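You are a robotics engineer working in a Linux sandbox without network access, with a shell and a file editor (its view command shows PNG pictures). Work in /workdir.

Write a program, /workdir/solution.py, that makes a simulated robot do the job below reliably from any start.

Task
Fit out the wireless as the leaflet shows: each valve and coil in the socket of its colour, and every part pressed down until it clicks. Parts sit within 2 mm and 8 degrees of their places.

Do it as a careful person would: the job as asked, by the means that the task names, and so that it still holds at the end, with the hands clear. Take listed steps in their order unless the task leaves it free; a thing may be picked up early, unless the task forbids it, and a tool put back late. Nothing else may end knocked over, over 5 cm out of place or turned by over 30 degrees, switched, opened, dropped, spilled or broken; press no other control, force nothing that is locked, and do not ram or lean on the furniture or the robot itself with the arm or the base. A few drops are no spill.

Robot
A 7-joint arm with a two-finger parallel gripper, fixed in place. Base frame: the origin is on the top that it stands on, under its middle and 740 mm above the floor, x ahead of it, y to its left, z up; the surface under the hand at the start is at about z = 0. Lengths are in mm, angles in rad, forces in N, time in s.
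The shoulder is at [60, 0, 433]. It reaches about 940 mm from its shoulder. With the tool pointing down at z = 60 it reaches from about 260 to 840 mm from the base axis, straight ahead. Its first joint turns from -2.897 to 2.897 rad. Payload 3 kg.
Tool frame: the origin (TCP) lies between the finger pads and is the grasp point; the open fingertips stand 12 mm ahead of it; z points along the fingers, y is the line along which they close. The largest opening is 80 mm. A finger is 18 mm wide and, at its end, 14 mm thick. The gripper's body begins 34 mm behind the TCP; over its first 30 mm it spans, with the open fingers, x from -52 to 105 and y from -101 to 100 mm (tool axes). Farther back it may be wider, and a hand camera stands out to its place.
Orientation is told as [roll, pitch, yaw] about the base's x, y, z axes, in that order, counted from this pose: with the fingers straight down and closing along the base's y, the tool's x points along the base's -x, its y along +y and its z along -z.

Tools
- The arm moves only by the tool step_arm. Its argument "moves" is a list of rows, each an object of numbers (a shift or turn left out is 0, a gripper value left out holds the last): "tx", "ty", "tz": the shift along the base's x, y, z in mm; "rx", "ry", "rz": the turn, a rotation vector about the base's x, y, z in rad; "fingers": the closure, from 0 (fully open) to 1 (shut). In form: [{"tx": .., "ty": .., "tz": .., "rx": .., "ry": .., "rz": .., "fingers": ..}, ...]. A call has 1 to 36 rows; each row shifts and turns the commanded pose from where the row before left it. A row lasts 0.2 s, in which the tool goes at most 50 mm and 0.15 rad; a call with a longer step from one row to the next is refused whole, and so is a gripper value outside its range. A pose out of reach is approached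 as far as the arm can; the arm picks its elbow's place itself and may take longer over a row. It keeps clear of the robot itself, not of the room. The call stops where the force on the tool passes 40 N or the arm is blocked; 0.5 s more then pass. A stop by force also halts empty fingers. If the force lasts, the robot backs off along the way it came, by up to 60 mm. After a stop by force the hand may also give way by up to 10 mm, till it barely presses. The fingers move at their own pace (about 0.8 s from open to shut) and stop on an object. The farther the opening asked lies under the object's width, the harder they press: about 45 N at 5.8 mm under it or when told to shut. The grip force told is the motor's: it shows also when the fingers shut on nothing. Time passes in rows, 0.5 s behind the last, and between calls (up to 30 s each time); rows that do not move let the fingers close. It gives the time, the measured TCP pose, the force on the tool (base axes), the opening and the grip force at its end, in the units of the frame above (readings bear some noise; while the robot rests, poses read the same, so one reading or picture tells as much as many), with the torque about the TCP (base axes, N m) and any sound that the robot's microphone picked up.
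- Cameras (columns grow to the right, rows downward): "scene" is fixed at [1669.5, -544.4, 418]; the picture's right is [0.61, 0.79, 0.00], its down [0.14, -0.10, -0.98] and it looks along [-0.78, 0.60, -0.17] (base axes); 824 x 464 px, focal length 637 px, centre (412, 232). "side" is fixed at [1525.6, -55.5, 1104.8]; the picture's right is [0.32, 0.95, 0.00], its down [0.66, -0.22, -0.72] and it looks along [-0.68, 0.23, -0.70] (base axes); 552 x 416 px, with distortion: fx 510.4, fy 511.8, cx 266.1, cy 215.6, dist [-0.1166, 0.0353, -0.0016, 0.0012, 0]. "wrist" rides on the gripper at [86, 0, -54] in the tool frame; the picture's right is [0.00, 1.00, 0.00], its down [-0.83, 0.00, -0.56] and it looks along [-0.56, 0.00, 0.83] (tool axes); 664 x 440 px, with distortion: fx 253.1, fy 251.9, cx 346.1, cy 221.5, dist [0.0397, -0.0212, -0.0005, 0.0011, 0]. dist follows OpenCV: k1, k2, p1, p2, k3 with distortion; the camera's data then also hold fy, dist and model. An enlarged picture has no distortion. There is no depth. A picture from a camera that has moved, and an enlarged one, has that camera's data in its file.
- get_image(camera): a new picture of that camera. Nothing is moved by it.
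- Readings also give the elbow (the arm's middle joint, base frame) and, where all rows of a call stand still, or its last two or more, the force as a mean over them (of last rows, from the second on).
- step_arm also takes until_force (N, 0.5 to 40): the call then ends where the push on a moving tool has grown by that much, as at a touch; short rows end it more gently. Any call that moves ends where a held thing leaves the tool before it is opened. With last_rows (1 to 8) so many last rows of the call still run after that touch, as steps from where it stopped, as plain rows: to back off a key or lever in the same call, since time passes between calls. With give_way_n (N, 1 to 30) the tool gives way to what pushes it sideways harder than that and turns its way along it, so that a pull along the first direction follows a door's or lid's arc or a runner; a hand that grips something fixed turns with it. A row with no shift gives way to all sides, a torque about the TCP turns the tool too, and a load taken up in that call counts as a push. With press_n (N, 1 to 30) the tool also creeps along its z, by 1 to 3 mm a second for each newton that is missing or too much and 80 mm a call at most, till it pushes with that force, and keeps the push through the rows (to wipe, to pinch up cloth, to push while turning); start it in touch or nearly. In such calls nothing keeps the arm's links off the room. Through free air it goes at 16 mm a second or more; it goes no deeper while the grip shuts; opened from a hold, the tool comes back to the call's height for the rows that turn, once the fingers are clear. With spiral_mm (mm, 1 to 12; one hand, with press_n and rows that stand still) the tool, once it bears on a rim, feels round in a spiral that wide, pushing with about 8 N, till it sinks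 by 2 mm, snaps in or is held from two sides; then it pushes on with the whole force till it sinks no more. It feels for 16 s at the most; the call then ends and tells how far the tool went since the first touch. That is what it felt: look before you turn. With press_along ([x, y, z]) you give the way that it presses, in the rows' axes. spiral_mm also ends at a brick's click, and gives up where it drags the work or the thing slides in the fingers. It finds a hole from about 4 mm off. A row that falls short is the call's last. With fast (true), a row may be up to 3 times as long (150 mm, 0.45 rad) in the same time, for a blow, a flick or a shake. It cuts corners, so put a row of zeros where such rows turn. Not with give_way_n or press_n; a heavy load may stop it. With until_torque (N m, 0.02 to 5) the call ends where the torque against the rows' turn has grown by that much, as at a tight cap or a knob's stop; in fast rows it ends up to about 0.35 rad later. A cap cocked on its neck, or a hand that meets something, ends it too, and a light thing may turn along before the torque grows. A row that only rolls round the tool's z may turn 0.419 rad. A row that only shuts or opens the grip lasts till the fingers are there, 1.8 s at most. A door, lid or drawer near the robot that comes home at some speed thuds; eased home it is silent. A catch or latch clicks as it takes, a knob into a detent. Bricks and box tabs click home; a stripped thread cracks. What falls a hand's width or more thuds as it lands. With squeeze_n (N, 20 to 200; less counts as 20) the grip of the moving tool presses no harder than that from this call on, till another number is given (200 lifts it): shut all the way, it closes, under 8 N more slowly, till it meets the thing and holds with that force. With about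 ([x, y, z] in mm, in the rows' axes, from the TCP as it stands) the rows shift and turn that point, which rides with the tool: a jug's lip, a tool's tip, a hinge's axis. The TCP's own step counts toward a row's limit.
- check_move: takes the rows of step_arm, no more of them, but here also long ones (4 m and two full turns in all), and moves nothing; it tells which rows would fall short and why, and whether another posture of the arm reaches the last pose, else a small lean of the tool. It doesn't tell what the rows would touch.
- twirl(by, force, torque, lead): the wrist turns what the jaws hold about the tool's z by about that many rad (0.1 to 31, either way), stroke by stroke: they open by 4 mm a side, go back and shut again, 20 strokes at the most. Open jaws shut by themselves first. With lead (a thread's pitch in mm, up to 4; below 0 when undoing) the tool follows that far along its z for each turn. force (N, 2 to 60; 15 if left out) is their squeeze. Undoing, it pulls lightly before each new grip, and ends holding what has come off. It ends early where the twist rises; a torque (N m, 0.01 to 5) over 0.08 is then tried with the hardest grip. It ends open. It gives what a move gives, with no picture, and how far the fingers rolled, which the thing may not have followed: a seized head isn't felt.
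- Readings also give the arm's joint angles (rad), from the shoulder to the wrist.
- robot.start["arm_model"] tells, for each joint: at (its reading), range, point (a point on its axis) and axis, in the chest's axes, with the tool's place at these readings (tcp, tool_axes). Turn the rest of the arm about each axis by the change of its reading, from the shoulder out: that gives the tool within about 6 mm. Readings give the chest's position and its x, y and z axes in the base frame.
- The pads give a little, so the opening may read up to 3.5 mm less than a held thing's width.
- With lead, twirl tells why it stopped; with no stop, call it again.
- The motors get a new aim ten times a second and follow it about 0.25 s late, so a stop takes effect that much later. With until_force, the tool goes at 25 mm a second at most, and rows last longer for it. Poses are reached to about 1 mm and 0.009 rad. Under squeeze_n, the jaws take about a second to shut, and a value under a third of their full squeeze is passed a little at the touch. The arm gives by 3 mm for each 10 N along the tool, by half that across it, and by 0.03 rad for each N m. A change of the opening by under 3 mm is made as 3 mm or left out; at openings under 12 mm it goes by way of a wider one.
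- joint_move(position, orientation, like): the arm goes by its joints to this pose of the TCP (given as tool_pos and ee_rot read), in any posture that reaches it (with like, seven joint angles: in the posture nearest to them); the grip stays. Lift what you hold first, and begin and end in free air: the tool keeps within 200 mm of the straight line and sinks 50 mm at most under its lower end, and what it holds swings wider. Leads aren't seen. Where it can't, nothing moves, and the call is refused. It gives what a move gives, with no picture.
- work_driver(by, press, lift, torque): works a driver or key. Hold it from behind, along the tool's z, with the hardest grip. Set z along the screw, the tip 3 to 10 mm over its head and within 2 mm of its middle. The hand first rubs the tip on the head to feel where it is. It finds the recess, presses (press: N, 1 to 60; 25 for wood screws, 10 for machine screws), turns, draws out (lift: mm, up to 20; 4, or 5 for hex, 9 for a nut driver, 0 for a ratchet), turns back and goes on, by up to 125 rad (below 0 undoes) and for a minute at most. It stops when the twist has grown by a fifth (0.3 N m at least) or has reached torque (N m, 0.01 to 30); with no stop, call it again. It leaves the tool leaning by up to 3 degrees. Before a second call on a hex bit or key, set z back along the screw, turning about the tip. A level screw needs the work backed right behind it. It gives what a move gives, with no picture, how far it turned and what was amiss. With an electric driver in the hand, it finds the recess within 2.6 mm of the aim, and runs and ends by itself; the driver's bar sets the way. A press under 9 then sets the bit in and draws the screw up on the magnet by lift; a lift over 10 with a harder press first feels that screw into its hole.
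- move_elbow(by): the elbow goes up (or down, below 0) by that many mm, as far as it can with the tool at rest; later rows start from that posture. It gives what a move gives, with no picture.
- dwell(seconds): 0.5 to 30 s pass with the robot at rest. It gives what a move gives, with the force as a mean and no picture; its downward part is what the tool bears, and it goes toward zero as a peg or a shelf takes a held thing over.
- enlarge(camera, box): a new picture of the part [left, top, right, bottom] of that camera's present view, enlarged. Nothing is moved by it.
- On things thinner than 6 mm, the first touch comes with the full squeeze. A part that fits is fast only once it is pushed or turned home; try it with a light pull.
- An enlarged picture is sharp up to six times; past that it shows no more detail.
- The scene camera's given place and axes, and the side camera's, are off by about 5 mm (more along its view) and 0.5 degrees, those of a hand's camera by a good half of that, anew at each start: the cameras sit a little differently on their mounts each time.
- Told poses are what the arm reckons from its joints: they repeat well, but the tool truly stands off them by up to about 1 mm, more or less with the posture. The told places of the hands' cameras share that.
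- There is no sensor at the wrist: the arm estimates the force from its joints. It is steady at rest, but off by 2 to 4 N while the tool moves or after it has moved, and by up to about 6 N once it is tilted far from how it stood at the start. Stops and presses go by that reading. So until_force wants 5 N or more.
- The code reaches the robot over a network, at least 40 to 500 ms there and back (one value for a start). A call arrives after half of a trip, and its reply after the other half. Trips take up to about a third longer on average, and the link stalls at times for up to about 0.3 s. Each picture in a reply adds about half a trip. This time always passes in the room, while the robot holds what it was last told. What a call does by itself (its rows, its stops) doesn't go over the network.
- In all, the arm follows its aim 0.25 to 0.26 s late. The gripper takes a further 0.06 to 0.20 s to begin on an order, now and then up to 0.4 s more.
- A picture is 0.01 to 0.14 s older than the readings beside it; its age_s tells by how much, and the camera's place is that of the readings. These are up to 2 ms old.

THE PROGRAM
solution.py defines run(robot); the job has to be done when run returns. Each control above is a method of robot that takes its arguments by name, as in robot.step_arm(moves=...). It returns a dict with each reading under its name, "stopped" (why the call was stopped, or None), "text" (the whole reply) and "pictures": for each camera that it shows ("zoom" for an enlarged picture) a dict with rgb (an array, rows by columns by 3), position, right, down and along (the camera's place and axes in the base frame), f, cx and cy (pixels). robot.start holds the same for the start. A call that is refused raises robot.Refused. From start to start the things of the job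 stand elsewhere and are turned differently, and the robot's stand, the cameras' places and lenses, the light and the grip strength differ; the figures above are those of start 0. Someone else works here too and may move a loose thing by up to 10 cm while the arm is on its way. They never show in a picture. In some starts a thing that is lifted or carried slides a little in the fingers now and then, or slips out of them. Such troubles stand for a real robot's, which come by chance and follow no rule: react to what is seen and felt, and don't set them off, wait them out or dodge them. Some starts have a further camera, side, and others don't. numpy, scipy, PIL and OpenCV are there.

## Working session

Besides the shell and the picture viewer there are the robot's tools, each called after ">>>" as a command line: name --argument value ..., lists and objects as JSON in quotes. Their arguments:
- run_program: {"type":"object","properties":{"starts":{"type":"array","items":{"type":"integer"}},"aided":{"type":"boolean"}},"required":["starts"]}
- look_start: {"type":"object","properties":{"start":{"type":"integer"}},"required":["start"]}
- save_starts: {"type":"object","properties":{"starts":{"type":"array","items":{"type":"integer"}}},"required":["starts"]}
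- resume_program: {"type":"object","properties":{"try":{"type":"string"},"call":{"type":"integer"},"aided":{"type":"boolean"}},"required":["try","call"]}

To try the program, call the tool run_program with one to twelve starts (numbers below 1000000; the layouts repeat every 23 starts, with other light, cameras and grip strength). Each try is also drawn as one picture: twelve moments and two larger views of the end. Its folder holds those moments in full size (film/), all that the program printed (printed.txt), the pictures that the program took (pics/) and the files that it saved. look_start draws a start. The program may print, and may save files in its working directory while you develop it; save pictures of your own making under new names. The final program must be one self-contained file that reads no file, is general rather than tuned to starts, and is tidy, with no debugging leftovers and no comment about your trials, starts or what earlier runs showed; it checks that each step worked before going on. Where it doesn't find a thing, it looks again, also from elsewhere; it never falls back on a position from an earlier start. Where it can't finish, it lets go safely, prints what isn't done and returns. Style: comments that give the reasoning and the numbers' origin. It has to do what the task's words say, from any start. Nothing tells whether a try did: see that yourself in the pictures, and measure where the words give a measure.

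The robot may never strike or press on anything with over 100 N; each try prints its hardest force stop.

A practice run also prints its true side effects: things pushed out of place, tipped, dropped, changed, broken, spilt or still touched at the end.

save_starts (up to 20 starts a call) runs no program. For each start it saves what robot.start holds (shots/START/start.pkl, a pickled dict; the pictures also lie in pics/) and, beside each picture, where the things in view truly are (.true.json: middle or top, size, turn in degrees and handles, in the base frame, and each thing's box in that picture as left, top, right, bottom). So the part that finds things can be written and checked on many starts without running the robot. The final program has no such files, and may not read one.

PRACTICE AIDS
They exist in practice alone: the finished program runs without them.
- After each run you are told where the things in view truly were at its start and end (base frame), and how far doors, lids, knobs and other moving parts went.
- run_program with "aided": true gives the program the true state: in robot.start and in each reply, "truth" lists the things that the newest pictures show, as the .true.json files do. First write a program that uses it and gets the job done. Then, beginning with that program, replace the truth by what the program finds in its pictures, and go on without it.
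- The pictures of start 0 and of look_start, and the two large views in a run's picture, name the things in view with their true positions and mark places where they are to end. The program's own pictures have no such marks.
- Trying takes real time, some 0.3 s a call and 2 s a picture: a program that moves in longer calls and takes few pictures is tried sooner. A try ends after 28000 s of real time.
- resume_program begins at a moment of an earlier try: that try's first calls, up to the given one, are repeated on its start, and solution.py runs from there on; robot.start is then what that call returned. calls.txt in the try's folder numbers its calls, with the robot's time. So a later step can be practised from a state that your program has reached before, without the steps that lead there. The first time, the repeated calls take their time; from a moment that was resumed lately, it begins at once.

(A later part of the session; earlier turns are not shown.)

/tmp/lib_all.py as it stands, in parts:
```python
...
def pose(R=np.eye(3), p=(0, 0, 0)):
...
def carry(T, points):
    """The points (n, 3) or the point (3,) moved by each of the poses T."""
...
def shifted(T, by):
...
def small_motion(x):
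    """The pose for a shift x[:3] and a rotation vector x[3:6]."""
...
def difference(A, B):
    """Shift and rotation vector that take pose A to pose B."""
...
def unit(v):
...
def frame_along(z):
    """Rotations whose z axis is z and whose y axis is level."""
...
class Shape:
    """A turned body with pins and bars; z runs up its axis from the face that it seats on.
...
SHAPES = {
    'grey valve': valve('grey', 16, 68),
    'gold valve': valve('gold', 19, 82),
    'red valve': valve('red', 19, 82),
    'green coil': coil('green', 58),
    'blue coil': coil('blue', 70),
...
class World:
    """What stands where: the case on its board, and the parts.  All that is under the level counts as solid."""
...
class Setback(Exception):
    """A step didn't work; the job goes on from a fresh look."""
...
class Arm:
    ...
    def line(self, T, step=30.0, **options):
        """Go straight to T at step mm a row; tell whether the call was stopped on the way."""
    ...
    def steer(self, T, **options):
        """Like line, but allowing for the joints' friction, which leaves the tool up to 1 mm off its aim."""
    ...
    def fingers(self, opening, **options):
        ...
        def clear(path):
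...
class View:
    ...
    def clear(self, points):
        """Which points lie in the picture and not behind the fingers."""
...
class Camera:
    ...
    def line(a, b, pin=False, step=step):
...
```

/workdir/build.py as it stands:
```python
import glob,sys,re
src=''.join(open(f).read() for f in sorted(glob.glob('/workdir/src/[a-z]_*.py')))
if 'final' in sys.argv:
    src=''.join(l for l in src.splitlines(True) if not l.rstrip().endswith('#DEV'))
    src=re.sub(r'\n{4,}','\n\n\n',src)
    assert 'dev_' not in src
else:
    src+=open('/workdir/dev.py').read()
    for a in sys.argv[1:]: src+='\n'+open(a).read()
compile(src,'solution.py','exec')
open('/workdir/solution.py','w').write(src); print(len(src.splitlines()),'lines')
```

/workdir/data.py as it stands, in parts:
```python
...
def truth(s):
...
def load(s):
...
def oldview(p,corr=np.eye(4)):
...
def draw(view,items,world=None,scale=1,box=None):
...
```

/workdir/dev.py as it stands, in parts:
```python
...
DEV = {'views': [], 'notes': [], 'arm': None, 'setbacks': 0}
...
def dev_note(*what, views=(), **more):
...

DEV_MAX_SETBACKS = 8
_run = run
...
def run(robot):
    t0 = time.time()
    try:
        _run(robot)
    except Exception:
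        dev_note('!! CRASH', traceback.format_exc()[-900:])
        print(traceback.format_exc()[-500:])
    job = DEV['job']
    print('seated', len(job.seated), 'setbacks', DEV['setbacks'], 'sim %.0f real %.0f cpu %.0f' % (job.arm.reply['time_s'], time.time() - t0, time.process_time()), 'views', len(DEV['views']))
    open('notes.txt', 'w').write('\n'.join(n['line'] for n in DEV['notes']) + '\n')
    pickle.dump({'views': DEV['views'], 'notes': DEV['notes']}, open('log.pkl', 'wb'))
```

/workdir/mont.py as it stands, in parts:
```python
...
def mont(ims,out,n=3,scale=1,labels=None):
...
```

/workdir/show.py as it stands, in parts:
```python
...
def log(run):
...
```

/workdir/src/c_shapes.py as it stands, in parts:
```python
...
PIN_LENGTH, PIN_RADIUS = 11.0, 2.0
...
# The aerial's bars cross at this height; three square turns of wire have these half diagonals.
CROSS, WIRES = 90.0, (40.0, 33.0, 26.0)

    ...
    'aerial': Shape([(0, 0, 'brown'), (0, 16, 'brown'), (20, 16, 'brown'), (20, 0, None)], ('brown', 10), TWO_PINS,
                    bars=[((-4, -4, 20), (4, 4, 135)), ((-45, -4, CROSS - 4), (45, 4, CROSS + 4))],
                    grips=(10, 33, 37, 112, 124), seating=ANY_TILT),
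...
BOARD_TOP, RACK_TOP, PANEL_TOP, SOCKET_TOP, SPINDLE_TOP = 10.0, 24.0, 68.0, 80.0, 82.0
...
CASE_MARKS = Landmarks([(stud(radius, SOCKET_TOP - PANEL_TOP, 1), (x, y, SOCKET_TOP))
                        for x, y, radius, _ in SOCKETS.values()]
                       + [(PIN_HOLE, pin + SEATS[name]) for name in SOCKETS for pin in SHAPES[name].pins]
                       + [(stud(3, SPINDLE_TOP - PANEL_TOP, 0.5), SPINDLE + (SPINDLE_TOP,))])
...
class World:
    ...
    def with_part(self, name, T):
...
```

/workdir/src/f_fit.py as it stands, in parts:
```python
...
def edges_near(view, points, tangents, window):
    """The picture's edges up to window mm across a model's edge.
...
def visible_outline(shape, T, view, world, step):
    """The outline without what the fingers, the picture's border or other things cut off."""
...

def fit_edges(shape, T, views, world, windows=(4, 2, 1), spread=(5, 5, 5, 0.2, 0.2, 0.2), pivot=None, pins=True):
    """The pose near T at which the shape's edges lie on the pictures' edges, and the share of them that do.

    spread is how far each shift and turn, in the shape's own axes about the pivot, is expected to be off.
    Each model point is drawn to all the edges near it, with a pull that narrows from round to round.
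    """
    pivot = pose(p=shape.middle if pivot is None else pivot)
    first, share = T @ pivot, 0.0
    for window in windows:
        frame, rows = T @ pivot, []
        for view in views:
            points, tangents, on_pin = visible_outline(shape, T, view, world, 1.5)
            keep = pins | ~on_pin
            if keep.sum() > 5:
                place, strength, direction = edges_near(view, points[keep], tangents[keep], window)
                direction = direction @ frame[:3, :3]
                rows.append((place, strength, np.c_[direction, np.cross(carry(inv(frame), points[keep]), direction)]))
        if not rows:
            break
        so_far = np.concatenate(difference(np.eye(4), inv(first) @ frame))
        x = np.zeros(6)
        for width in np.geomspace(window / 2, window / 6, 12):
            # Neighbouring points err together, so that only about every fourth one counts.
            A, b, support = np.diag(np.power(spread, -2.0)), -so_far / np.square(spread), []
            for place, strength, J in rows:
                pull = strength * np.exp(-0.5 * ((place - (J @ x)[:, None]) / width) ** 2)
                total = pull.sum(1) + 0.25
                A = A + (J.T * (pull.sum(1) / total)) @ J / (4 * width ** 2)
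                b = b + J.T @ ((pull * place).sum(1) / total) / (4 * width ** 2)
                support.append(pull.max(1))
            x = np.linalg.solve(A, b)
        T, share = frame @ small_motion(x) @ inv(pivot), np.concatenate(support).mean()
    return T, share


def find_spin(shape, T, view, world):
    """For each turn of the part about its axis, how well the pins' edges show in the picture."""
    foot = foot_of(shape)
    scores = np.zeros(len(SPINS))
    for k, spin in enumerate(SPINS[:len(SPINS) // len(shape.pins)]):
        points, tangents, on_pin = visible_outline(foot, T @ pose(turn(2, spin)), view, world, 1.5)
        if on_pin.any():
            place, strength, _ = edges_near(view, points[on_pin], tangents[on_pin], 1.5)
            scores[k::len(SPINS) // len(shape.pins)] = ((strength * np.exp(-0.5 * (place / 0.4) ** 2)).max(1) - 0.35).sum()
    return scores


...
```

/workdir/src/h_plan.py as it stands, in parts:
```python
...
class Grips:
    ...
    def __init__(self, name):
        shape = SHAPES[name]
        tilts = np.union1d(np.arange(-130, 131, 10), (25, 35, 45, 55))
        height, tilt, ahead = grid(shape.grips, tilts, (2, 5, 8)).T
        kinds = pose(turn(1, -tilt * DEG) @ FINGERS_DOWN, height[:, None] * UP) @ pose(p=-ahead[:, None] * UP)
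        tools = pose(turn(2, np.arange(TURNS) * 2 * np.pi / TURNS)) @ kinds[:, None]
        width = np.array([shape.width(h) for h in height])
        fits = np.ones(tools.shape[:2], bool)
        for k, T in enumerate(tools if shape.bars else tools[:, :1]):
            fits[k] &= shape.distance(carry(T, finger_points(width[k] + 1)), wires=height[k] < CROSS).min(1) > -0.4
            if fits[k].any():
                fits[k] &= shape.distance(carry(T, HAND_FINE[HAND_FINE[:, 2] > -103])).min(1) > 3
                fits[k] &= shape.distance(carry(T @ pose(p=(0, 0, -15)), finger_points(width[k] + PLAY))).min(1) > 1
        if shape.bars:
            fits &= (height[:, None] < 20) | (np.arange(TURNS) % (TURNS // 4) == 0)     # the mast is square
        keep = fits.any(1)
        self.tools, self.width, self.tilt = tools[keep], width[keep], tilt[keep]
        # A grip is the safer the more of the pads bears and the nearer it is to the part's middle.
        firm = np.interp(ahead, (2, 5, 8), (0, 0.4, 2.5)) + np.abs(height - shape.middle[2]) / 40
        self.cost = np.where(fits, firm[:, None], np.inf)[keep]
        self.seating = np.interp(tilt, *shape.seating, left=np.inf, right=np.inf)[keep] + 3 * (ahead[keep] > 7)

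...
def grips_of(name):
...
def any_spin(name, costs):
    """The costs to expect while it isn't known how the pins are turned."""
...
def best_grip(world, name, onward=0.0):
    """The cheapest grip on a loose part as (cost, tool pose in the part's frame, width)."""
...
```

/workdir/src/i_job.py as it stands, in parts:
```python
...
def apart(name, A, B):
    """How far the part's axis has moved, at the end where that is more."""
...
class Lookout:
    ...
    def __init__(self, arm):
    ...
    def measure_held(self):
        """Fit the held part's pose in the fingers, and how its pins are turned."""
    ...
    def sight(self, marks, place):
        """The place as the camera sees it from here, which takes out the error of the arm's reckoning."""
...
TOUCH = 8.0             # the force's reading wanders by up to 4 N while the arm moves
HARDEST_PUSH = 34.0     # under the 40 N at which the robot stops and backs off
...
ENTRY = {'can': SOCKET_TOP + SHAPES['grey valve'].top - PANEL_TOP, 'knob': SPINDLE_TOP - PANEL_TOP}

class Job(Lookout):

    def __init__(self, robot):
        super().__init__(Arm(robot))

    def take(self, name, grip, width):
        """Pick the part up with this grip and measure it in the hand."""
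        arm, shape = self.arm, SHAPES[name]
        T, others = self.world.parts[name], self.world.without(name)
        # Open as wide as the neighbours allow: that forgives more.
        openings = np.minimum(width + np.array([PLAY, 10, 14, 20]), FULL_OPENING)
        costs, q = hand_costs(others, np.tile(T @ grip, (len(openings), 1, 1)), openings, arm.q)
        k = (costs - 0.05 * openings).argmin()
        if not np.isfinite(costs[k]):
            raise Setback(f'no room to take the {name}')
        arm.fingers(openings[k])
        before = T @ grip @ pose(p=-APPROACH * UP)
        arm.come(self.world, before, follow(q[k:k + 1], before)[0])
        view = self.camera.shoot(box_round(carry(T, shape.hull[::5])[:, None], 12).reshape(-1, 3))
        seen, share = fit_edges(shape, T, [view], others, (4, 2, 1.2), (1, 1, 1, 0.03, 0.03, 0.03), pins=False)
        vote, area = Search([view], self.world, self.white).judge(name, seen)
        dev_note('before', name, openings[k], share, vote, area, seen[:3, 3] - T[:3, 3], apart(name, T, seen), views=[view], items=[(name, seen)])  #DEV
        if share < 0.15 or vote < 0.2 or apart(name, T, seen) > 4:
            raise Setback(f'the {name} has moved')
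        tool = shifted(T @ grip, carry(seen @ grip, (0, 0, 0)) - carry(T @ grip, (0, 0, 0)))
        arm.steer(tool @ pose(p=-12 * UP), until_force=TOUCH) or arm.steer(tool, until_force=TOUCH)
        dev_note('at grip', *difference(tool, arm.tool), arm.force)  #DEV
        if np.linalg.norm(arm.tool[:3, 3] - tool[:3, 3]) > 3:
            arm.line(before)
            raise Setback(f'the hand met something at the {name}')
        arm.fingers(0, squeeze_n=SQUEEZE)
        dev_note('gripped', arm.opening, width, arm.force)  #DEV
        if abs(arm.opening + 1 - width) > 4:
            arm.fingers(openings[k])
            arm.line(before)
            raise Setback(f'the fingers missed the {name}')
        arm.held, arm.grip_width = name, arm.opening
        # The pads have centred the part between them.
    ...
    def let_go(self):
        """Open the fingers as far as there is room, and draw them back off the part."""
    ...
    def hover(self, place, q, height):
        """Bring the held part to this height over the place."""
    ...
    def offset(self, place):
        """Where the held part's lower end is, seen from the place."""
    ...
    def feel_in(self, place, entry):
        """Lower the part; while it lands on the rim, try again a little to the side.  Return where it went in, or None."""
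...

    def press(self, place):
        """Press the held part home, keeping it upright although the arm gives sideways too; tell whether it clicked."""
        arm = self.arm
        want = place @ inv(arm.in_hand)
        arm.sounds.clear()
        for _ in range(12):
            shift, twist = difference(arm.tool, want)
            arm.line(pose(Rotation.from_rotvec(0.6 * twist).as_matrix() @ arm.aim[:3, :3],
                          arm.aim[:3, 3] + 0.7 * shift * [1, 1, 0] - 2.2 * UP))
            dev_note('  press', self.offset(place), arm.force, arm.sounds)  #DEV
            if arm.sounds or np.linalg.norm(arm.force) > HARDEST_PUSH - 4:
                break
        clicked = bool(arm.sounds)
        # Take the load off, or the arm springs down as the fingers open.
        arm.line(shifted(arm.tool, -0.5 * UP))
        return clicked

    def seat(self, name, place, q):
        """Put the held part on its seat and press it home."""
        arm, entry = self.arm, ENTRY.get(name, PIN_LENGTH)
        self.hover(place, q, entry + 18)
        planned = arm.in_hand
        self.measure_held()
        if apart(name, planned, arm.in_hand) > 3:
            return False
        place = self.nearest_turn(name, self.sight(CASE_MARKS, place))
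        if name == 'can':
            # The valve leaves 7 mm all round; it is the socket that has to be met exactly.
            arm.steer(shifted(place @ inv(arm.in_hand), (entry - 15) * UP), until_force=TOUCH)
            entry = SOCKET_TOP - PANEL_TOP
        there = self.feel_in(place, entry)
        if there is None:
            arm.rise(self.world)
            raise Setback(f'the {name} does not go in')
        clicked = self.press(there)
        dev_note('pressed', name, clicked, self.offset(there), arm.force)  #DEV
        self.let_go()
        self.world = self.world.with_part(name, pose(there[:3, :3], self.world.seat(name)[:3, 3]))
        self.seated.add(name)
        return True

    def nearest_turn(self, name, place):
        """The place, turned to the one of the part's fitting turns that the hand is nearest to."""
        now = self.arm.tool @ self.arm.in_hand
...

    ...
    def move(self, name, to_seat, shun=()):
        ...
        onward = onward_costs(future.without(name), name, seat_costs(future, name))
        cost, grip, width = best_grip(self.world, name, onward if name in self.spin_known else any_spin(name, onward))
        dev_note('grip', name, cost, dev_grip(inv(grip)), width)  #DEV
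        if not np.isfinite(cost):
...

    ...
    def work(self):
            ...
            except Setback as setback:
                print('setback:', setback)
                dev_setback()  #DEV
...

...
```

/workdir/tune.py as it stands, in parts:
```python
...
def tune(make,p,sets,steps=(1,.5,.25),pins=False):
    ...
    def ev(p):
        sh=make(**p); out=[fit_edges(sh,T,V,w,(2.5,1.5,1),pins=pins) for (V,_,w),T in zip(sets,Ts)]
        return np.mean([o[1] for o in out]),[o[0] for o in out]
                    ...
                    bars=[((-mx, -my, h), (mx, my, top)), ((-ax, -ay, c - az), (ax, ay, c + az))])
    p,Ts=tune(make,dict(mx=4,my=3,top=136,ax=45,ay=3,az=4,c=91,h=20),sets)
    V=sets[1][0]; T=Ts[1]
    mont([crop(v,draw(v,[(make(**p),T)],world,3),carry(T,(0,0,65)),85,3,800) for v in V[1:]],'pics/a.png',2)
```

```bash
cd /workdir; python - <<'E'
f='src/f_fit.py'; s=open(f).read()
a=s.index('def fit_edges'); b=s.index('def find_spin')
s=s[:a]+'''def fit_edges(shape, T, views, world, windows=(4, 2, 1), spread=(5, 5, 5, 0.2, 0.2, 0.2), pivot=None, pins=True):
    """The pose near T at which the shape's edges lie on the pictures' edges, and the share of them that do.

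    spread is how far each shift and turn, in the shape's own axes about the pivot, is expected to be off.
    Each model point is drawn to all the edges near it, with a pull that narrows from round to round.
    Of several views each may be off by a shift of its own, since the arm's reckoning errs with the posture.
    """
    pivot = pose(p=shape.middle if pivot is None else pivot)
    first, share, slips = T @ pivot, 0.0, np.zeros((len(views), 3))
    spread = np.r_[spread, np.full(slips.size, 0.6 if len(views) > 1 else 0.01)]
    for window in windows:
        frame, rows = T @ pivot, []
        for k, view in enumerate(views):
            points, tangents, on_pin = visible_outline(shape, T, view, world, 1.5)
            keep = pins | ~on_pin
            if keep.sum() > 5:
                place, strength, direction = edges_near(view, points[keep] + slips[k], tangents[keep], window)
                local = direction @ frame[:3, :3]
                rows.append((place, strength, np.c_[local, np.cross(carry(inv(frame), points[keep]), local),
                                                    np.kron(np.eye(len(views))[k], direction)]))
        if not rows:
            break
        so_far = np.r_[np.concatenate(difference(np.eye(4), inv(first) @ frame)), slips.ravel()]
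        x = np.zeros(len(spread))
        for width in np.geomspace(window / 2, window / 6, 12):
            # Neighbouring points err together, so that only about every fourth one counts.
            A, b, support = np.diag(spread ** -2), -so_far / spread ** 2, []
            for place, strength, J in rows:
                pull = strength * np.exp(-0.5 * ((place - (J @ x)[:, None]) / width) ** 2)
                total = pull.sum(1) + 0.25
                A = A + (J.T * (pull.sum(1) / total)) @ J / (4 * width ** 2)
                b = b + J.T @ ((pull * place).sum(1) / total) / (4 * width ** 2)
                support.append(pull.max(1))
            x = np.linalg.solve(A, b)
        T, share = frame @ small_motion(x) @ inv(pivot), np.concatenate(support).mean()
        slips += x[6:].reshape(-1, 3)
    return T, share


'''+s[b:]
open(f,'w').write(s)
E
sed -i 's/dict(mx=4,my=3,top=136,ax=45,ay=3,az=4,c=91,h=20),sets)/dict(mx=4,my=4,top=135,ax=45,ay=4,az=4,c=90,h=20),sets,(1,.5))/; s/(2.5,1.5,1)/(4,2.5,1.5,1)/' tune.py
sed -i 's/    mont(\[crop(v,draw(v,\[(make(\*\*p),T)\]/    mont([crop(v,draw(v,[(make(**p),fit_edges(make(**p),T,[v],world,(3,2,1),(1,1,1,.002,.002,.002),pins=False)[0])]/' tune.py; OMP_NUM_THREADS=1 python tune.py
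```

```text
1 0.427 {'mx': 4, 'my': 4, 'top': 134, 'ax': 45, 'ay': 4, 'az': 4, 'c': 89, 'h': 20}
1 0.439 {'mx': 4, 'my': 4, 'top': 133, 'ax': 45, 'ay': 4, 'az': 4, 'c': 88, 'h': 20}
1 0.445 {'mx': 4, 'my': 4, 'top': 132, 'ax': 44, 'ay': 3, 'az': 4, 'c': 88, 'h': 20}
0.5 0.494 {'mx': 3.5, 'my': 4.5, 'top': 132.5, 'ax': 44, 'ay': 3, 'az': 4, 'c': 88, 'h': 20}
0.5 0.494 {'mx': 3.5, 'my': 4.5, 'top': 132.5, 'ax': 44, 'ay': 3, 'az': 4, 'c': 88, 'h': 20}
```

View /workdir/pics/a.png

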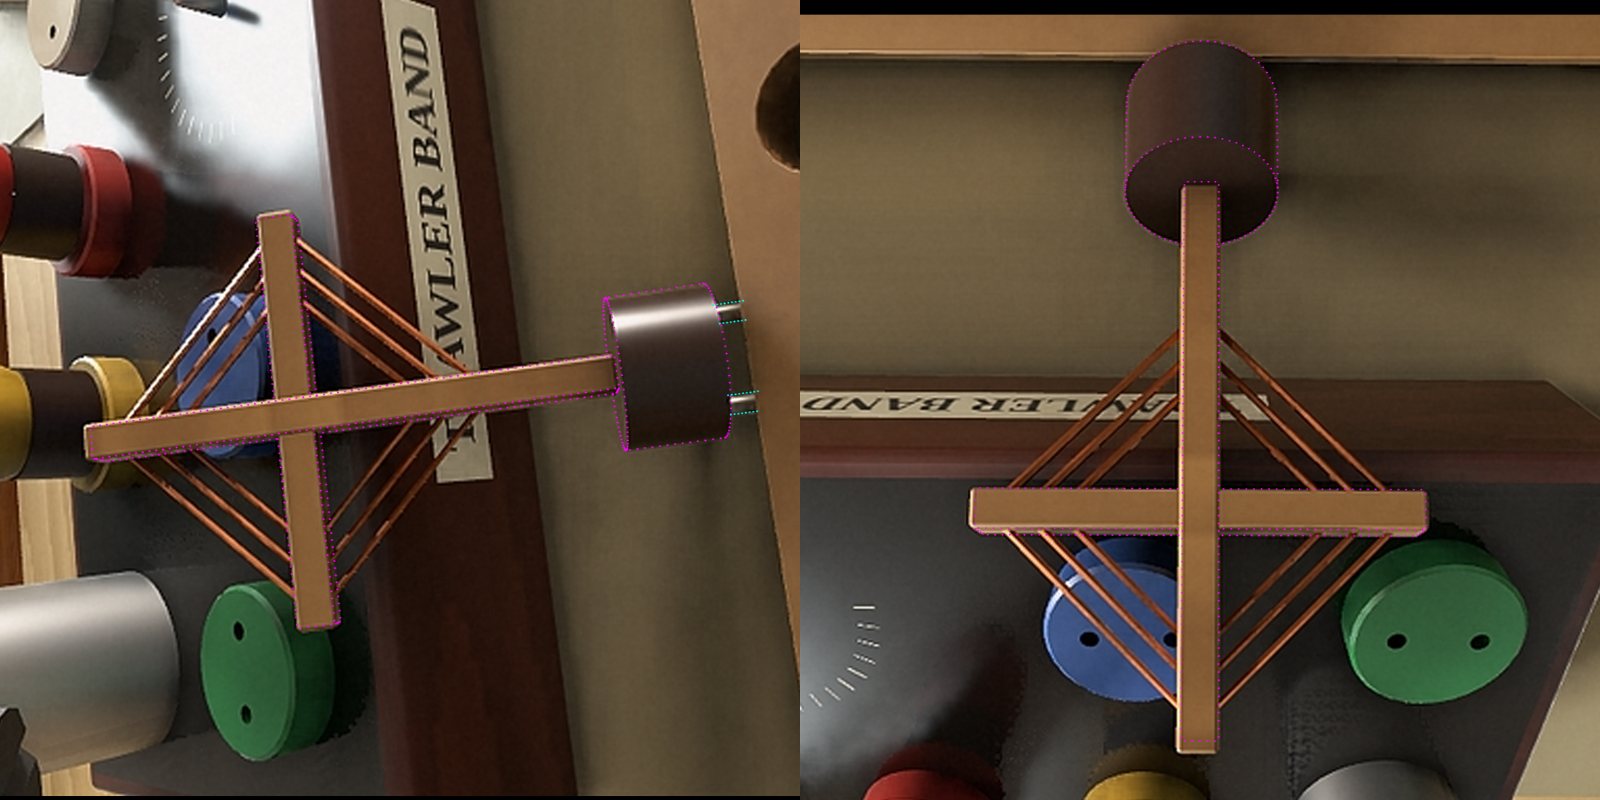

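```bash
cd /workdir; python - <<'E'
from data import *
for s in (0,2,10):
    for n,t in truth(s).items():
        if n in SHAPES: print(s,n,t['size'],t.get('tilt'),t.get('foot_top_z'),SHAPES[n].top-SHAPES[n].bottom)
import glob
for r in ('003','004','005'):
    L=pickle.load(open(glob.glob(f'runs/{r}_*/log.pkl')[0],'rb')); print(r,[(i,l['name']) for i,l in enumerate(L)])
E
```

```text
0 grey valve [32.0, 32.0, 79.0] 90 [7.0, 45.0] 79.0
0 gold valve [38.0, 38.0, 93.0] 91 [6.0, 52.0] 93.0
0 red valve [38.0, 38.0, 93.0] 90 [8.0, 50.0] 93.0
0 green coil [38.0, 38.0, 69.0] 90 [-8.0, 46.0] 69.0
0 blue coil [38.0, 38.0, 81.0] 90 [9.0, 49.0] 81.0
0 aerial [90.0, 32.0, 146.0] 0 [13.0, 159.0] 146.0
0 can [51.0, 51.0, 93.0] 90 [4.0, 68.0] 93.0
0 knob [54.0, 54.0, 27.0] 0 [10.0, 37.0] 27.0
2 grey valve [32.0, 32.0, 79.0] 90 [7.0, 45.0] 79.0
2 gold valve [38.0, 38.0, 93.0] 85 [-7.0, 45.0] 93.0
2 red valve [38.0, 38.0, 93.0] 0 [13.0, 106.0] 93.0
2 green coil [38.0, 38.0, 69.0] 90 [0.0, 38.0] 69.0
2 blue coil [38.0, 38.0, 81.0] 90 [5.0, 53.0] 81.0
2 aerial [90.0, 32.0, 146.0] 87 [-13.0, 52.0] 146.0
2 can [51.0, 51.0, 93.0] 90 [5.0, 66.0] 93.0
2 knob [54.0, 54.0, 27.0] 0 [10.0, 37.0] 27.0
10 grey valve [32.0, 32.0, 79.0] 90 [7.0, 45.0] 79.0
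10 gold valve [38.0, 38.0, 93.0] 90 [5.0, 53.0] 93.0
10 red valve [38.0, 38.0, 93.0] 90 [3.0, 55.0] 93.0
10 green coil [38.0, 38.0, 69.0] 90 [0.0, 38.0] 69.0
10 blue coil [38.0, 38.0, 81.0] 90 [-8.0, 45.0] 81.0
10 aerial [90.0, 32.0, 146.0] 48 [1.0, 125.0] 146.0
10 can [51.0, 51.0, 93.0] 90 [5.0, 66.0] 93.0
10 knob [54.0, 54.0, 27.0] 0 [10.0, 37.0] 27.0Traceback (most recent call last):
  File "<stdin>", line 7, in <module>
IndexError: list index out of range
```

```bash
cd /workdir; ls runs/003_start0 runs/004_start0 runs/005_start0; for r in 004 005; do python - <<E
import pickle
L=pickle.load(open('runs/${r}_start0/log.pkl','rb')); print([(i,l['name'],round(l['f'])) for i,l in enumerate(L)])
E
done; cat cal0.npy | wc -c; sed -n 1,30p meas3.py
```

```text
runs/003_start0:
calls.txt
film
film.png
pics
printed.txt
solution.py

runs/004_start0:
calls.txt
film
film.png
log.pkl
pics
printed.txt
solution.py

runs/005_start0:
calls.txt
film
film.png
log.pkl
pics
printed.txt
solution.py
[(0, 'case', 508), (1, '', 253), (2, 'sock', 1011), (3, 'sock', 1011), (4, 'sock', 1011), (5, 'sock', 1011), (6, 'sock', 1011), (7, 'sock', 1011), (8, 'sock', 1011), (9, 'rack', 458), (10, 'knob', 1262), (11, 'knob', 1262), (12, 'can', 760), (13, 'blue', 760), (14, 'grey', 760), (15, 'green', 760), (16, 'red', 1011), (17, 'aerial', 760)]
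[(0, 'hand0', 1675), (1, 'fing', 4636), (2, 'hand90', 1675), (3, 'fing', 4636), (4, 'hand-90', 1675), (5, 'hand-45', 1675), (6, 'front', 1968), (7, 'front', 5117), (8, 'shut', 750), (9, 'fing', 4636), (10, 'half', 750), (11, 'case', 458), (12, 'case', 458), (13, 'case', 458), (14, 'case', 458), (15, 'case', 458), (16, 'case', 458), (17, 'case', 458), (18, 'case', 458), (19, 'case', 458)]
176
from meas2 import *
from mont import mont
cal=np.load('cal0.npy')
def cam(p):
    C=np.array([p['right'],p['down'],p['along']])
    return dict(p,position=p['position']+cal[:3]@C+[.6,.45,.3],C=Rot.from_rotvec(cal[3:]).as_matrix()@C)
def pr(p,X):
    q=(X-p['position'])@p['C'].T
    return q[...,:2]/q[...,2:]*p['f']+[p['cx'],p['cy']]
def ray(p,uv):
    d=np.array([(uv[0]-p['cx'])/p['f'],(uv[1]-p['cy'])/p['f'],1])@p['C']; return d/np.linalg.norm(d)
def ortho(p,O,a,b,ra,rb,s=8,grid=10):
    A,Bb=np.meshgrid(np.arange(ra[0],ra[1],1/s),np.arange(rb[0],rb[1],1/s))
    uv=pr(p,np.array(O)+A[...,None]*a+Bb[...,None]*b).astype(np.float32)
    im=cv2.remap(p['rgb'],uv[...,0],uv[...,1],cv2.INTER_CUBIC); im=(255*(im/255.)**.7).astype(np.uint8)
    for x in range(int(np.ceil(ra[0]/grid))*grid,int(ra[1]),grid):
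        u=int((x-ra[0])*s); im[::3,u]=(0,255,255); cv2.putText(im,str(x),(u+2,12),0,.4,(255,255,255))
    for y in range(int(np.ceil(rb[0]/grid))*grid,int(rb[1]),grid):
        v=int((y-rb[0])*s); im[v,::3]=(0,255,255); cv2.putText(im,str(y),(2,v-2),0,.4,(255,255,255))
    return im
def tri(obs):
    A=np.zeros((3,3));b=np.zeros(3)
    for p,uv in obs:
        d=ray(p,uv); M=np.eye(3)-np.outer(d,d); A+=M; b+=M@p['position']
    return np.linalg.solve(A,b)
LA=[cam(p) for p in LA]; LB=[cam(p) for p in LB]
if __name__=='__main__':
    np.set_printoptions(suppress=True,precision=1)
    print('spindle top',tri([(LA[8],(1693-1328,1091-882)),(LB[11],(1552-1328,181)),(LB[15],(1090-664,712-441)),(LB[13],(283,743-441))]))
    print('tick',tri([(LA[8],(1691-1328,1268-882)),(LB[11],(1564-1328,217)),(LB[15],(1089-664,667-441))]))
```

```bash
cd /workdir; cat > t17.py <<'E'
from tune import *
L=pickle.load(open('runs/004_start0/log.pkl','rb')); GT=pickle.load(open('gt.pkl','rb'))[0]
v=oldview(L[17],GT['corr']); w=World(GT['case']); T=GT['parts']['aerial']
T,q=fit_edges(SHAPES['aerial'],T,[v],w,(4,2,1,1),pins=False); print(q,T[:3,3],T[:3,2],truth(0)['aerial']['centre'])
a=cv2.resize(v.rgb.astype(np.uint8),None,fx=2,fy=2,interpolation=cv2.INTER_CUBIC)
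b=draw(v,[('aerial',T)],w,2)
L=log('010_start10'); v=L['views'][35]; T=L['notes'][106]['items'][0][1]; w=World(L['case'])
T,q=fit_edges(SHAPES['aerial'],T,[v],w,(4,2,1,1),pins=False); print(q,T[:3,3],T[:3,2],carry(T,(0,0,62)),truth(10)['aerial']['centre'])
c=draw(v,[('aerial',T)],w,2)
mont([b[:,300:1050],c[:,300:1050]],'pics/a.png',2)
E
python t17.py
```

```text
0.44478473640429245 [725.37 292.43  22.3 ] [ 0.   -0.01  1.  ] [725.0, 290.0, 86.0]
0.4723427683712228 [ 438.2  -313.49   17.99] [-0.    0.76  0.65] [ 437.94 -266.16   58.03] [437.0, -266.0, 63.0]
```

View /workdir/pics/a.png

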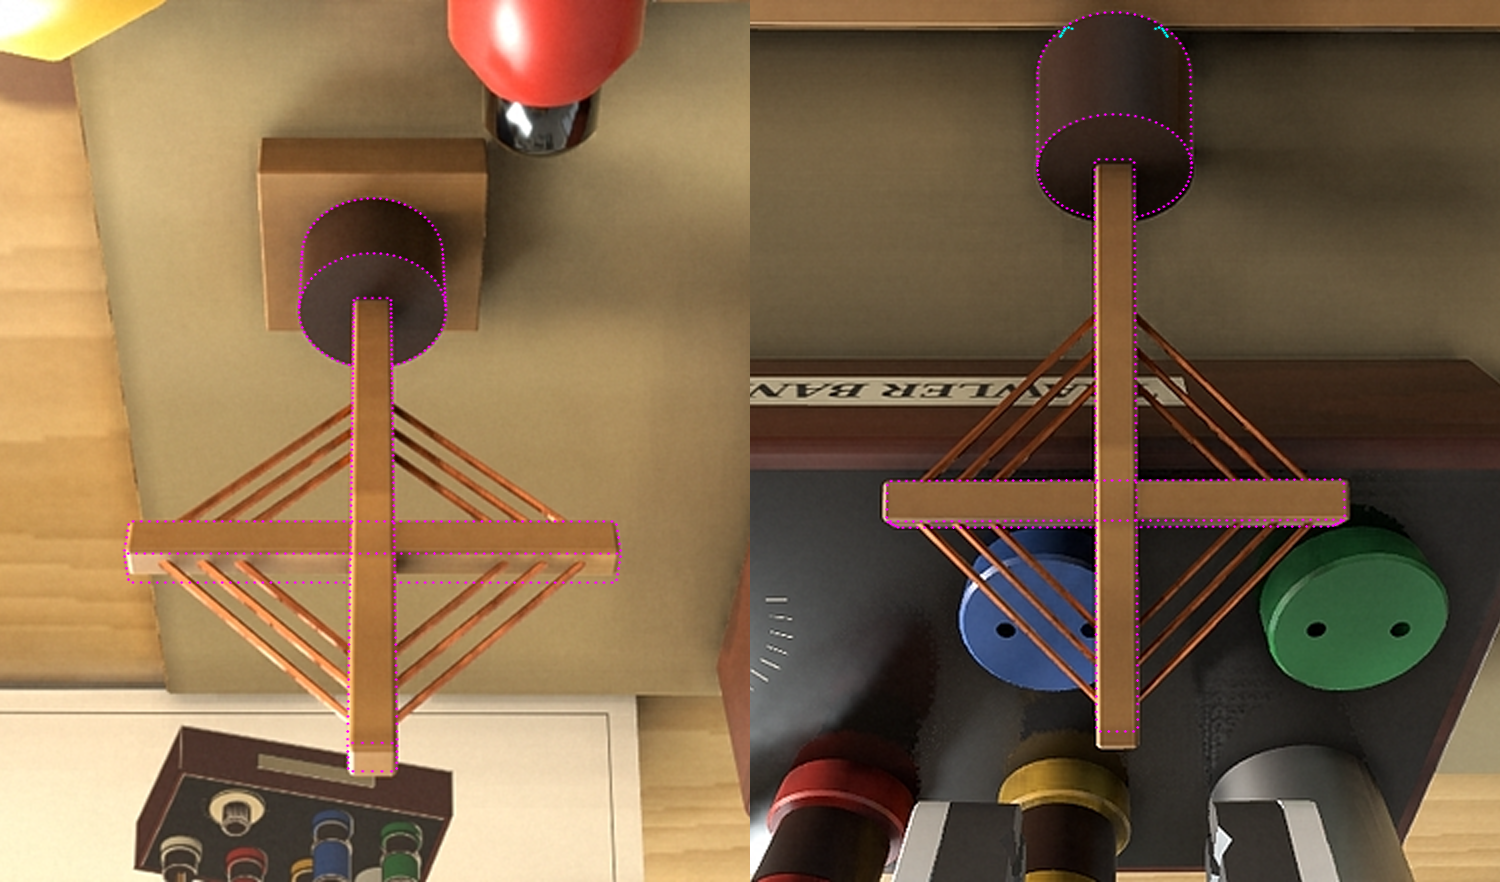

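```bash
cd /workdir; cat > t17.py <<'E'
from tune import *
L=pickle.load(open('runs/004_start0/log.pkl','rb')); GT=pickle.load(open('gt.pkl','rb'))[0]
v0=oldview(L[17],GT['corr']); w=World(GT['case']); T0=GT['parts']['aerial']
L=log('010_start10'); world=World(L['case'])
def make(mx,my,ay,az,c):
    return Shape([(0, 0, 'brown'), (0, 16, 'brown'), (20, 16, 'brown'), (20, 0, None)], ('brown', 10), TWO_PINS,
                bars=[((-mx, -my, 20), (mx, my, 135)), ((-45, -ay, c - az), (45, ay, c + az))])
def st(n):
    T=L['notes'][n]['items'][0][1]; return shifted(T,np.array([437.5,-266.3,62.5])-carry(T,(0,0,62)))
sets=[([v0],T0,w)]+[([L['views'][k] for k in vs],st(n),world) for n,vs in ((102,(33,34,35)),(110,(36,37,38)),(118,(39,40,41)),(133,(45,46,47)))]
p,Ts=tune(make,dict(mx=3.5,my=3.5,ay=3,az=3.5,c=90),sets,(.5,.25))
for T in Ts: print(carry(T,(0,0,62)),np.arccos(T[2,2])/DEG)
sh=make(**p); v=L['views'][35]
T,q=fit_edges(sh,Ts[1],[v],world,(3,2,1),pins=False); print(q,carry(T,(0,0,62)))
mont([draw(v0,[(sh,Ts[0])],w,2)[:,300:1050],draw(v,[(sh,T)],world,2)[:,300:1050]],'pics/a.png',2)
E
python t17.py
```

```text
0.5 0.411 {'mx': 3.5, 'my': 3.5, 'ay': 3.5, 'az': 4.0, 'c': 90}
0.5 0.442 {'mx': 4.0, 'my': 3.5, 'ay': 3.5, 'az': 4.0, 'c': 89.5}
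0.5 0.467 {'mx': 4.0, 'my': 3.5, 'ay': 3.5, 'az': 4.0, 'c': 89.0}
0.25 0.487 {'mx': 3.75, 'my': 3.75, 'ay': 3.25, 'az': 4.0, 'c': 88.75}
0.25 0.497 {'mx': 3.75, 'my': 3.75, 'ay': 3.0, 'az': 4.0, 'c': 88.5}
0.25 0.5 {'mx': 3.75, 'my': 3.75, 'ay': 3.0, 'az': 4.0, 'c': 88.25}
[725.05 292.91  83.93] 0.3809185545164908
[ 438.09 -267.21   61.68] 48.73700410064632
[ 438.27 -267.16   61.66] 48.89223663513411
[ 438.23 -267.39   61.67] 48.876635757416906
[ 438.25 -267.43   61.65] 48.863897086993504
0.566675725151832 [ 438.11 -266.16   61.52]
```

View /workdir/pics/a.png

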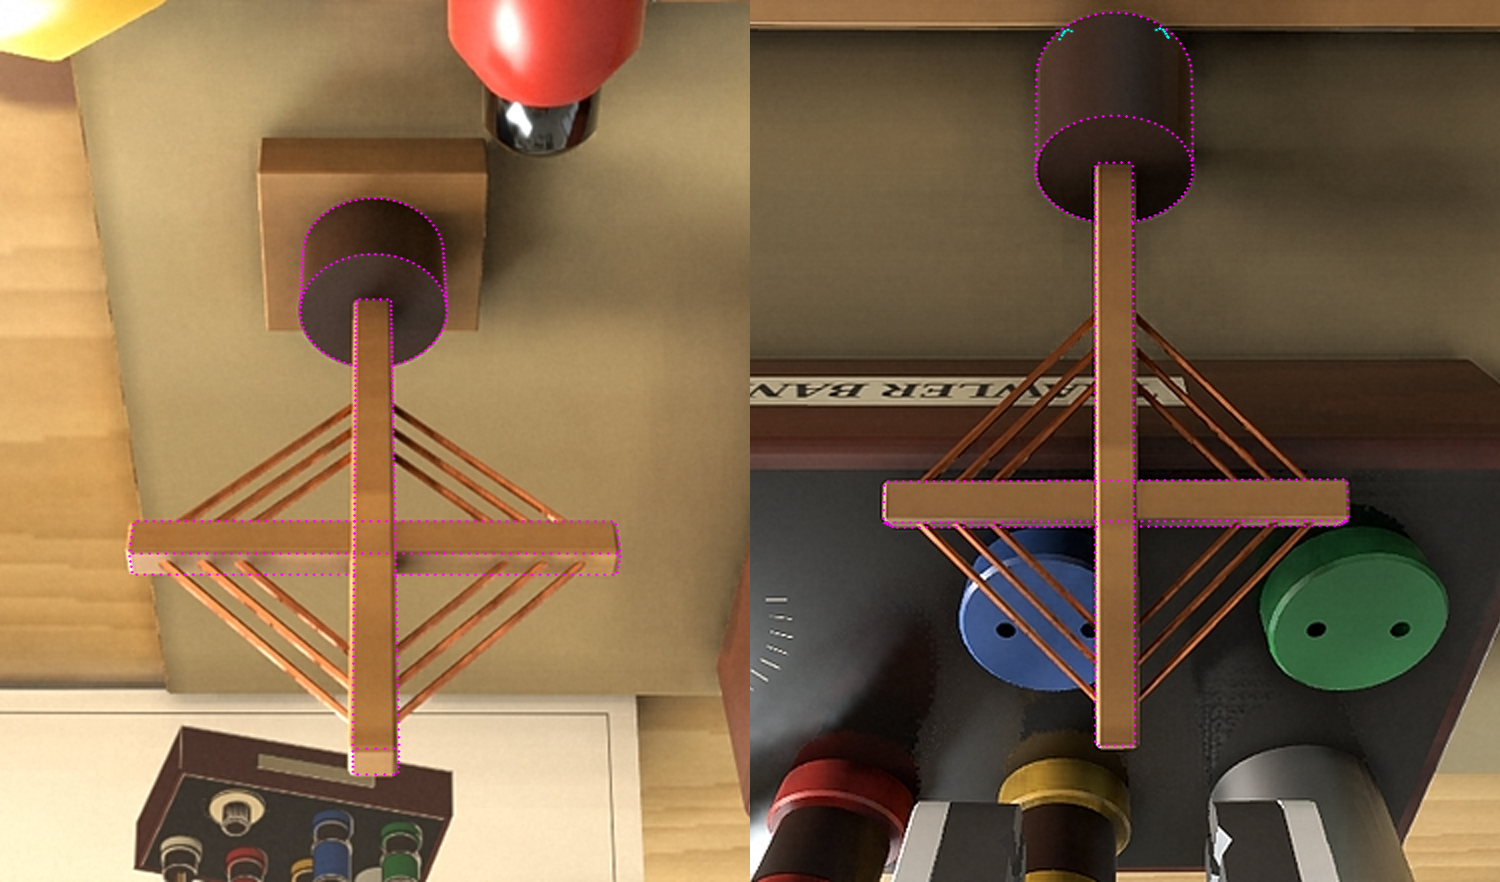

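```bash
cd /workdir; cat > ed.py <<'E'
def sub(f,a,b,n=1):
    f='/workdir/src/'+f if not f.startswith('/') else f
    s=open(f).read(); assert s.count(a)>=1,(f,a); open(f,'w').write(s.replace(a,b) if n==0 else s.replace(a,b,n))
def between(f,a,b,new):
    f='/workdir/src/'+f
    s=open(f).read(); i=s.index(a); j=s.index(b,i+1) if b else len(s); open(f,'w').write(s[:i]+new+s[j:])
E
python - <<'E'
from ed import *
sub('c_shapes.py','CROSS, WIRES = 90.0,','CROSS, WIRES = 88.0,')
sub('c_shapes.py','bars=[((-4, -4, 20), (4, 4, 135)), ((-45, -4, CROSS - 4), (45, 4, CROSS + 4))]','bars=[((-3.8, -3.8, 20), (3.8, 3.8, 135)), ((-45, -3, CROSS - 4), (45, 3, CROSS + 4))]')
sub('h_plan.py',', wires=height[k] < CROSS)',')')
between('i_job.py','    def press(self, place):','    def nearest_turn','''    def press(self, place):
        """Press the held part home and leave it upright; tell whether it clicked.

        Under load the arm gives sideways as well, and the part tilts with it by up to 2 degrees.
        """
        arm = self.arm
        # The holes have by now put the pins in their true place.
        want = shifted(place, self.offset(place) * [1, 1, 0]) @ inv(arm.in_hand)

        def lean_on(deeper):
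            shift, twist = difference(arm.tool, want)
            arm.line(pose(Rotation.from_rotvec(0.7 * twist).as_matrix() @ arm.aim[:3, :3],
                          arm.aim[:3, 3] + 1.3 * shift * [1, 1, 0] - deeper * UP))
            dev_note('  press', arm.tool[:3, 3] - want[:3, 3], arm.force, arm.sounds, aim=arm.aim, tool=arm.tool, force=arm.force, torque=arm.reply['torque'])  #DEV

        for _ in range(12):
            if arm.sounds or np.linalg.norm(arm.force) > HARDEST_PUSH - 5:
                break
            lean_on(2.2)
        for _ in range(6):
            if np.linalg.norm(arm.tool[:2, 3] - want[:2, 3]) < 0.4 or np.linalg.norm(arm.force) > HARDEST_PUSH:
                break
            lean_on(1.0 * (arm.force[2] < 15))
        # Take the load off, or the arm springs down as the fingers open.
        arm.line(shifted(arm.tool, -0.8 * UP))
        return bool(arm.sounds)

    def seat(self, name, place, q):
        """Put the held part on its seat and press it home."""
        arm, entry = self.arm, ENTRY.get(name, PIN_LENGTH)
        self.hover(place, q, entry + 18)
        planned = arm.in_hand
        self.measure_held()
        if apart(name, planned, arm.in_hand) > 3:
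            return False
        place = self.nearest_turn(name, place)
        if name == 'can':
            # The valve leaves 7 mm all round; it is the socket that has to be met exactly.
            entry = SOCKET_TOP - PANEL_TOP
            if arm.steer(shifted(place @ inv(arm.in_hand), (entry + 18) * UP), until_force=TOUCH):
                raise Setback('the can does not go over the valve')
        place = self.sight(CASE_MARKS, place)
        arm.sounds.clear()
        there = self.feel_in(place, entry)
        if there is None:
            raise Setback(f'the {name} does not go in')
        dev_note('in', name, (self.offset(place) * [1, 1, 0]) @ frame_along(unit((place[:3, 3] - (arm.tool @ self.camera.mount)[:3, 3]) * [1, 1, 0])), arm.sounds)  #DEV
        clicked = self.press(there)
        dev_note('pressed', name, clicked, self.offset(there), arm.force)  #DEV
        self.let_go()
        self.world = self.world.with_part(name, pose(there[:3, :3], self.world.seat(name)[:3, 3]))
        self.seated.add(name)
        return True

''')
sub('i_job.py','''        super().__init__(Arm(robot))
''','''        super().__init__(Arm(robot))
        self.failed_grips = []
''')
sub('i_job.py','''            arm.line(before)
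            raise Setback(f'the hand met''','''            self.failed_grips.append(tool)
            arm.line(before)
            raise Setback(f'the hand met''')
sub('i_job.py','''            arm.fingers(openings[k])
            arm.line(before)
''','''            self.failed_grips.append(tool)
            arm.fingers(openings[k])
            arm.line(before)
''')
sub('i_job.py','''        cost, grip, width = best_grip(self.world, name, onward if name in self.spin_known else any_spin(name, onward))
''','''        costs = onward if name in self.spin_known else any_spin(name, onward)
        tools = self.world.parts[name] @ grips_of(name).tools
        for failed in self.failed_grips:
            unlike = np.linalg.norm(carry(tools, FINGER_MARKS) - carry(failed, FINGER_MARKS), axis=-1).max(-1)
            costs = costs + 8 * np.exp(-(unlike / 25) ** 2)
        cost, grip, width = best_grip(self.world, name, costs)
''')
sub('i_job.py','''

class Job(Lookout):''','''FINGER_MARKS = np.array([(0, 20, 0), (0, -20, 0), (0, 0, -35)])


class Job(Lookout):''')
E
sed -i 's/DEV_MAX_SETBACKS = 8/DEV_MAX_SETBACKS = 6/; s/        print(traceback.format_exc()\[-500:\])/        print(traceback.format_exc()[-200:])/' dev.py; sed -i "s/                print('setback:', setback)/                print('setback:', setback)/" src/i_job.py; python build.py
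```

```text
2161 lines
```

>>> run_program --starts '[10,0,2]' --aided true

```text
start 10: the program ran to its end; ended at 555 s after 373 calls; force stops 0; side effects: wl aerial is still touched; picture: runs/012_start10/film.png
truly, at the start (base frame, mm): grey radio valve middle [226.0, -392.0, 26.0], turned -179.0 degrees; gold radio valve middle [202.0, -310.0, 29.0], turned 67.0 degrees; red radio valve middle [715.0, -358.0, 29.0], turned -42.0 degrees; green tuning coil middle [346.0, -423.0, 19.0], turned 0.0 degrees; blue tuning coil middle [537.0, -445.0, 19.0], turned -45.0 degrees; frame aerial middle [437.0, -266.0, 63.0], turned -2.0 degrees; screening can middle [194.0, -238.0, 35.0], turned 80.0 degrees; tuning knob middle [280.0, -236.0, 24.0], turned 126.0 degrees; wireless case middle [480.0, -175.0, 46.0], turned 0.0 degrees; beige work board middle [480.0, -240.0, 12.0], turned 0.0 degrees
truly, at the end (base frame, mm): grey radio valve middle [382.0, -137.0, 109.0], turned 90.0 degrees; gold radio valve middle [452.0, -137.0, 116.0], turned -1.0 degrees; red radio valve middle [519.0, -137.0, 116.0], turned -90.0 degrees; green tuning coil middle [346.0, -423.0, 19.0], turned 0.0 degrees; blue tuning coil middle [537.0, -445.0, 19.0], turned -46.0 degrees; frame aerial middle [311.0, -345.0, 86.0], turned -100.0 degrees; screening can middle [382.0, -137.0, 115.0], turned -136.0 degrees; tuning knob middle [280.0, -236.0, 24.0], turned 126.0 degrees; beige work board middle [480.0, -240.0, 12.0], turned 0.0 degrees; wireless case middle [480.0, -175.0, 46.0], turned 0.0 degrees; green work board middle [340.0, -455.0, -293.0], turned 0.0 degrees; lifeboat middle [310.0, -580.0, -287.0], turned 0.0 degrees
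setback: the hand met something at the aerial
setback: the aerial does not go in
ews = self.close_ups(name)
  File "solution.py", line 1700, in close_ups
    T, shape, views = self.world.parts[name], SHAPES[name], []
                      ~~~~~~~~~~~~~~~~^^^^^^
KeyError: 'aerial'

seated 4 setbacks 2 sim 555 real 916 cpu 84 views 45

start 0: the program ran to its end; ended at 2689 s after 1613 calls; force stops 0; side effects: wl red valve on the floor; picture: runs/012_start0/film.png
truly, at the start (base frame, mm): grey radio valve middle [391.0, 155.0, 26.0], turned 103.0 degrees; gold radio valve middle [776.0, 208.0, 29.0], turned 114.0 degrees; red radio valve middle [692.0, 210.0, 29.0], turned -178.0 degrees; green tuning coil middle [587.0, 58.0, 19.0], turned 79.0 degrees; blue tuning coil middle [313.0, 158.0, 29.0], turned 79.0 degrees; frame aerial middle [725.0, 290.0, 86.0], turned 0.0 degrees; screening can middle [263.0, 282.0, 36.0], turned 33.0 degrees; tuning knob middle [264.0, 362.0, 24.0], turned -116.0 degrees; beige work board middle [480.0, 310.0, 12.0], turned 0.0 degrees
truly, at the end (base frame, mm): grey radio valve middle [382.0, 413.0, 109.0], turned 90.0 degrees; gold radio valve middle [453.0, 413.0, 116.0], turned 0.0 degrees; red radio valve middle [2457.0, 751.0, -721.0], turned -127.0 degrees; green tuning coil middle [587.0, 58.0, 19.0], turned 79.0 degrees; blue tuning coil middle [313.0, 161.0, 29.0], turned 79.0 degrees; frame aerial middle [725.0, 290.0, 86.0], turned 0.0 degrees; screening can middle [382.0, 413.0, 115.0], turned -15.0 degrees; tuning knob middle [264.0, 362.0, 24.0], turned -116.0 degrees
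setback: the gold valve has moved
setback: the red valve left the fingers
seated 3 setbacks 2 sim 2688 real 3051 cpu 757 views 581

start 2: the program ran to its end; ended at 932 s after 649 calls; force stops 4, the hardest at 85 N; side effects: none; picture: runs/012_start2/film.png
truly, at the start (base frame, mm): grey radio valve middle [381.0, -383.0, 26.0], turned 90.0 degrees; gold radio valve middle [282.0, -440.0, 19.0], turned -157.0 degrees; red radio valve middle [640.0, -345.0, 60.0], turned 0.0 degrees; green tuning coil middle [628.0, -436.0, 19.0], turned -175.0 degrees; blue tuning coil middle [471.0, -393.0, 29.0], turned 79.0 degrees; frame aerial middle [786.0, -271.0, 20.0], turned -145.0 degrees; screening can middle [211.0, -228.0, 35.0], turned 116.0 degrees; tuning knob middle [245.0, -145.0, 24.0], turned 0.0 degrees; wireless case middle [480.0, -175.0, 46.0], turned 0.0 degrees; beige work board middle [480.0, -240.0, 12.0], turned 0.0 degrees
truly, at the end (base frame, mm): grey radio valve middle [382.0, -137.0, 109.0], turned 90.0 degrees; gold radio valve middle [452.0, -137.0, 117.0], turned -1.0 degrees; red radio valve middle [518.0, -137.0, 116.0], turned 90.0 degrees; green tuning coil middle [382.0, -215.0, 104.0], turned 0.0 degrees; blue tuning coil middle [452.0, -215.0, 110.0], turned -1.0 degrees; frame aerial middle [585.0, -137.0, 142.0], turned 180.0 degrees; screening can middle [382.0, -137.0, 115.0], turned -47.0 degrees; tuning knob middle [245.0, -145.0, 24.0], turned 0.0 degrees; wireless case middle [480.0, -175.0, 46.0], turned 0.0 degrees; beige work board middle [480.0, -240.0, 12.0], turned 0.0 degrees
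setback: the green coil does not go in
setback: no straight way out
setback: no straight way out
setback: no straight way out
setback: no straight way out
setback: no straight way out
setback: no straight way out
"solution.py", line 2095, in work
    dev_setback()  #DEV
    ~~~~~~~~~~~^^
  File "solution.py", line 2136, in dev_setback
    raise RuntimeError('too many setbacks')
RuntimeError: too many setbacks

seated 7 setbacks 7 sim 932 real 1335 cpu 139 views 108
```

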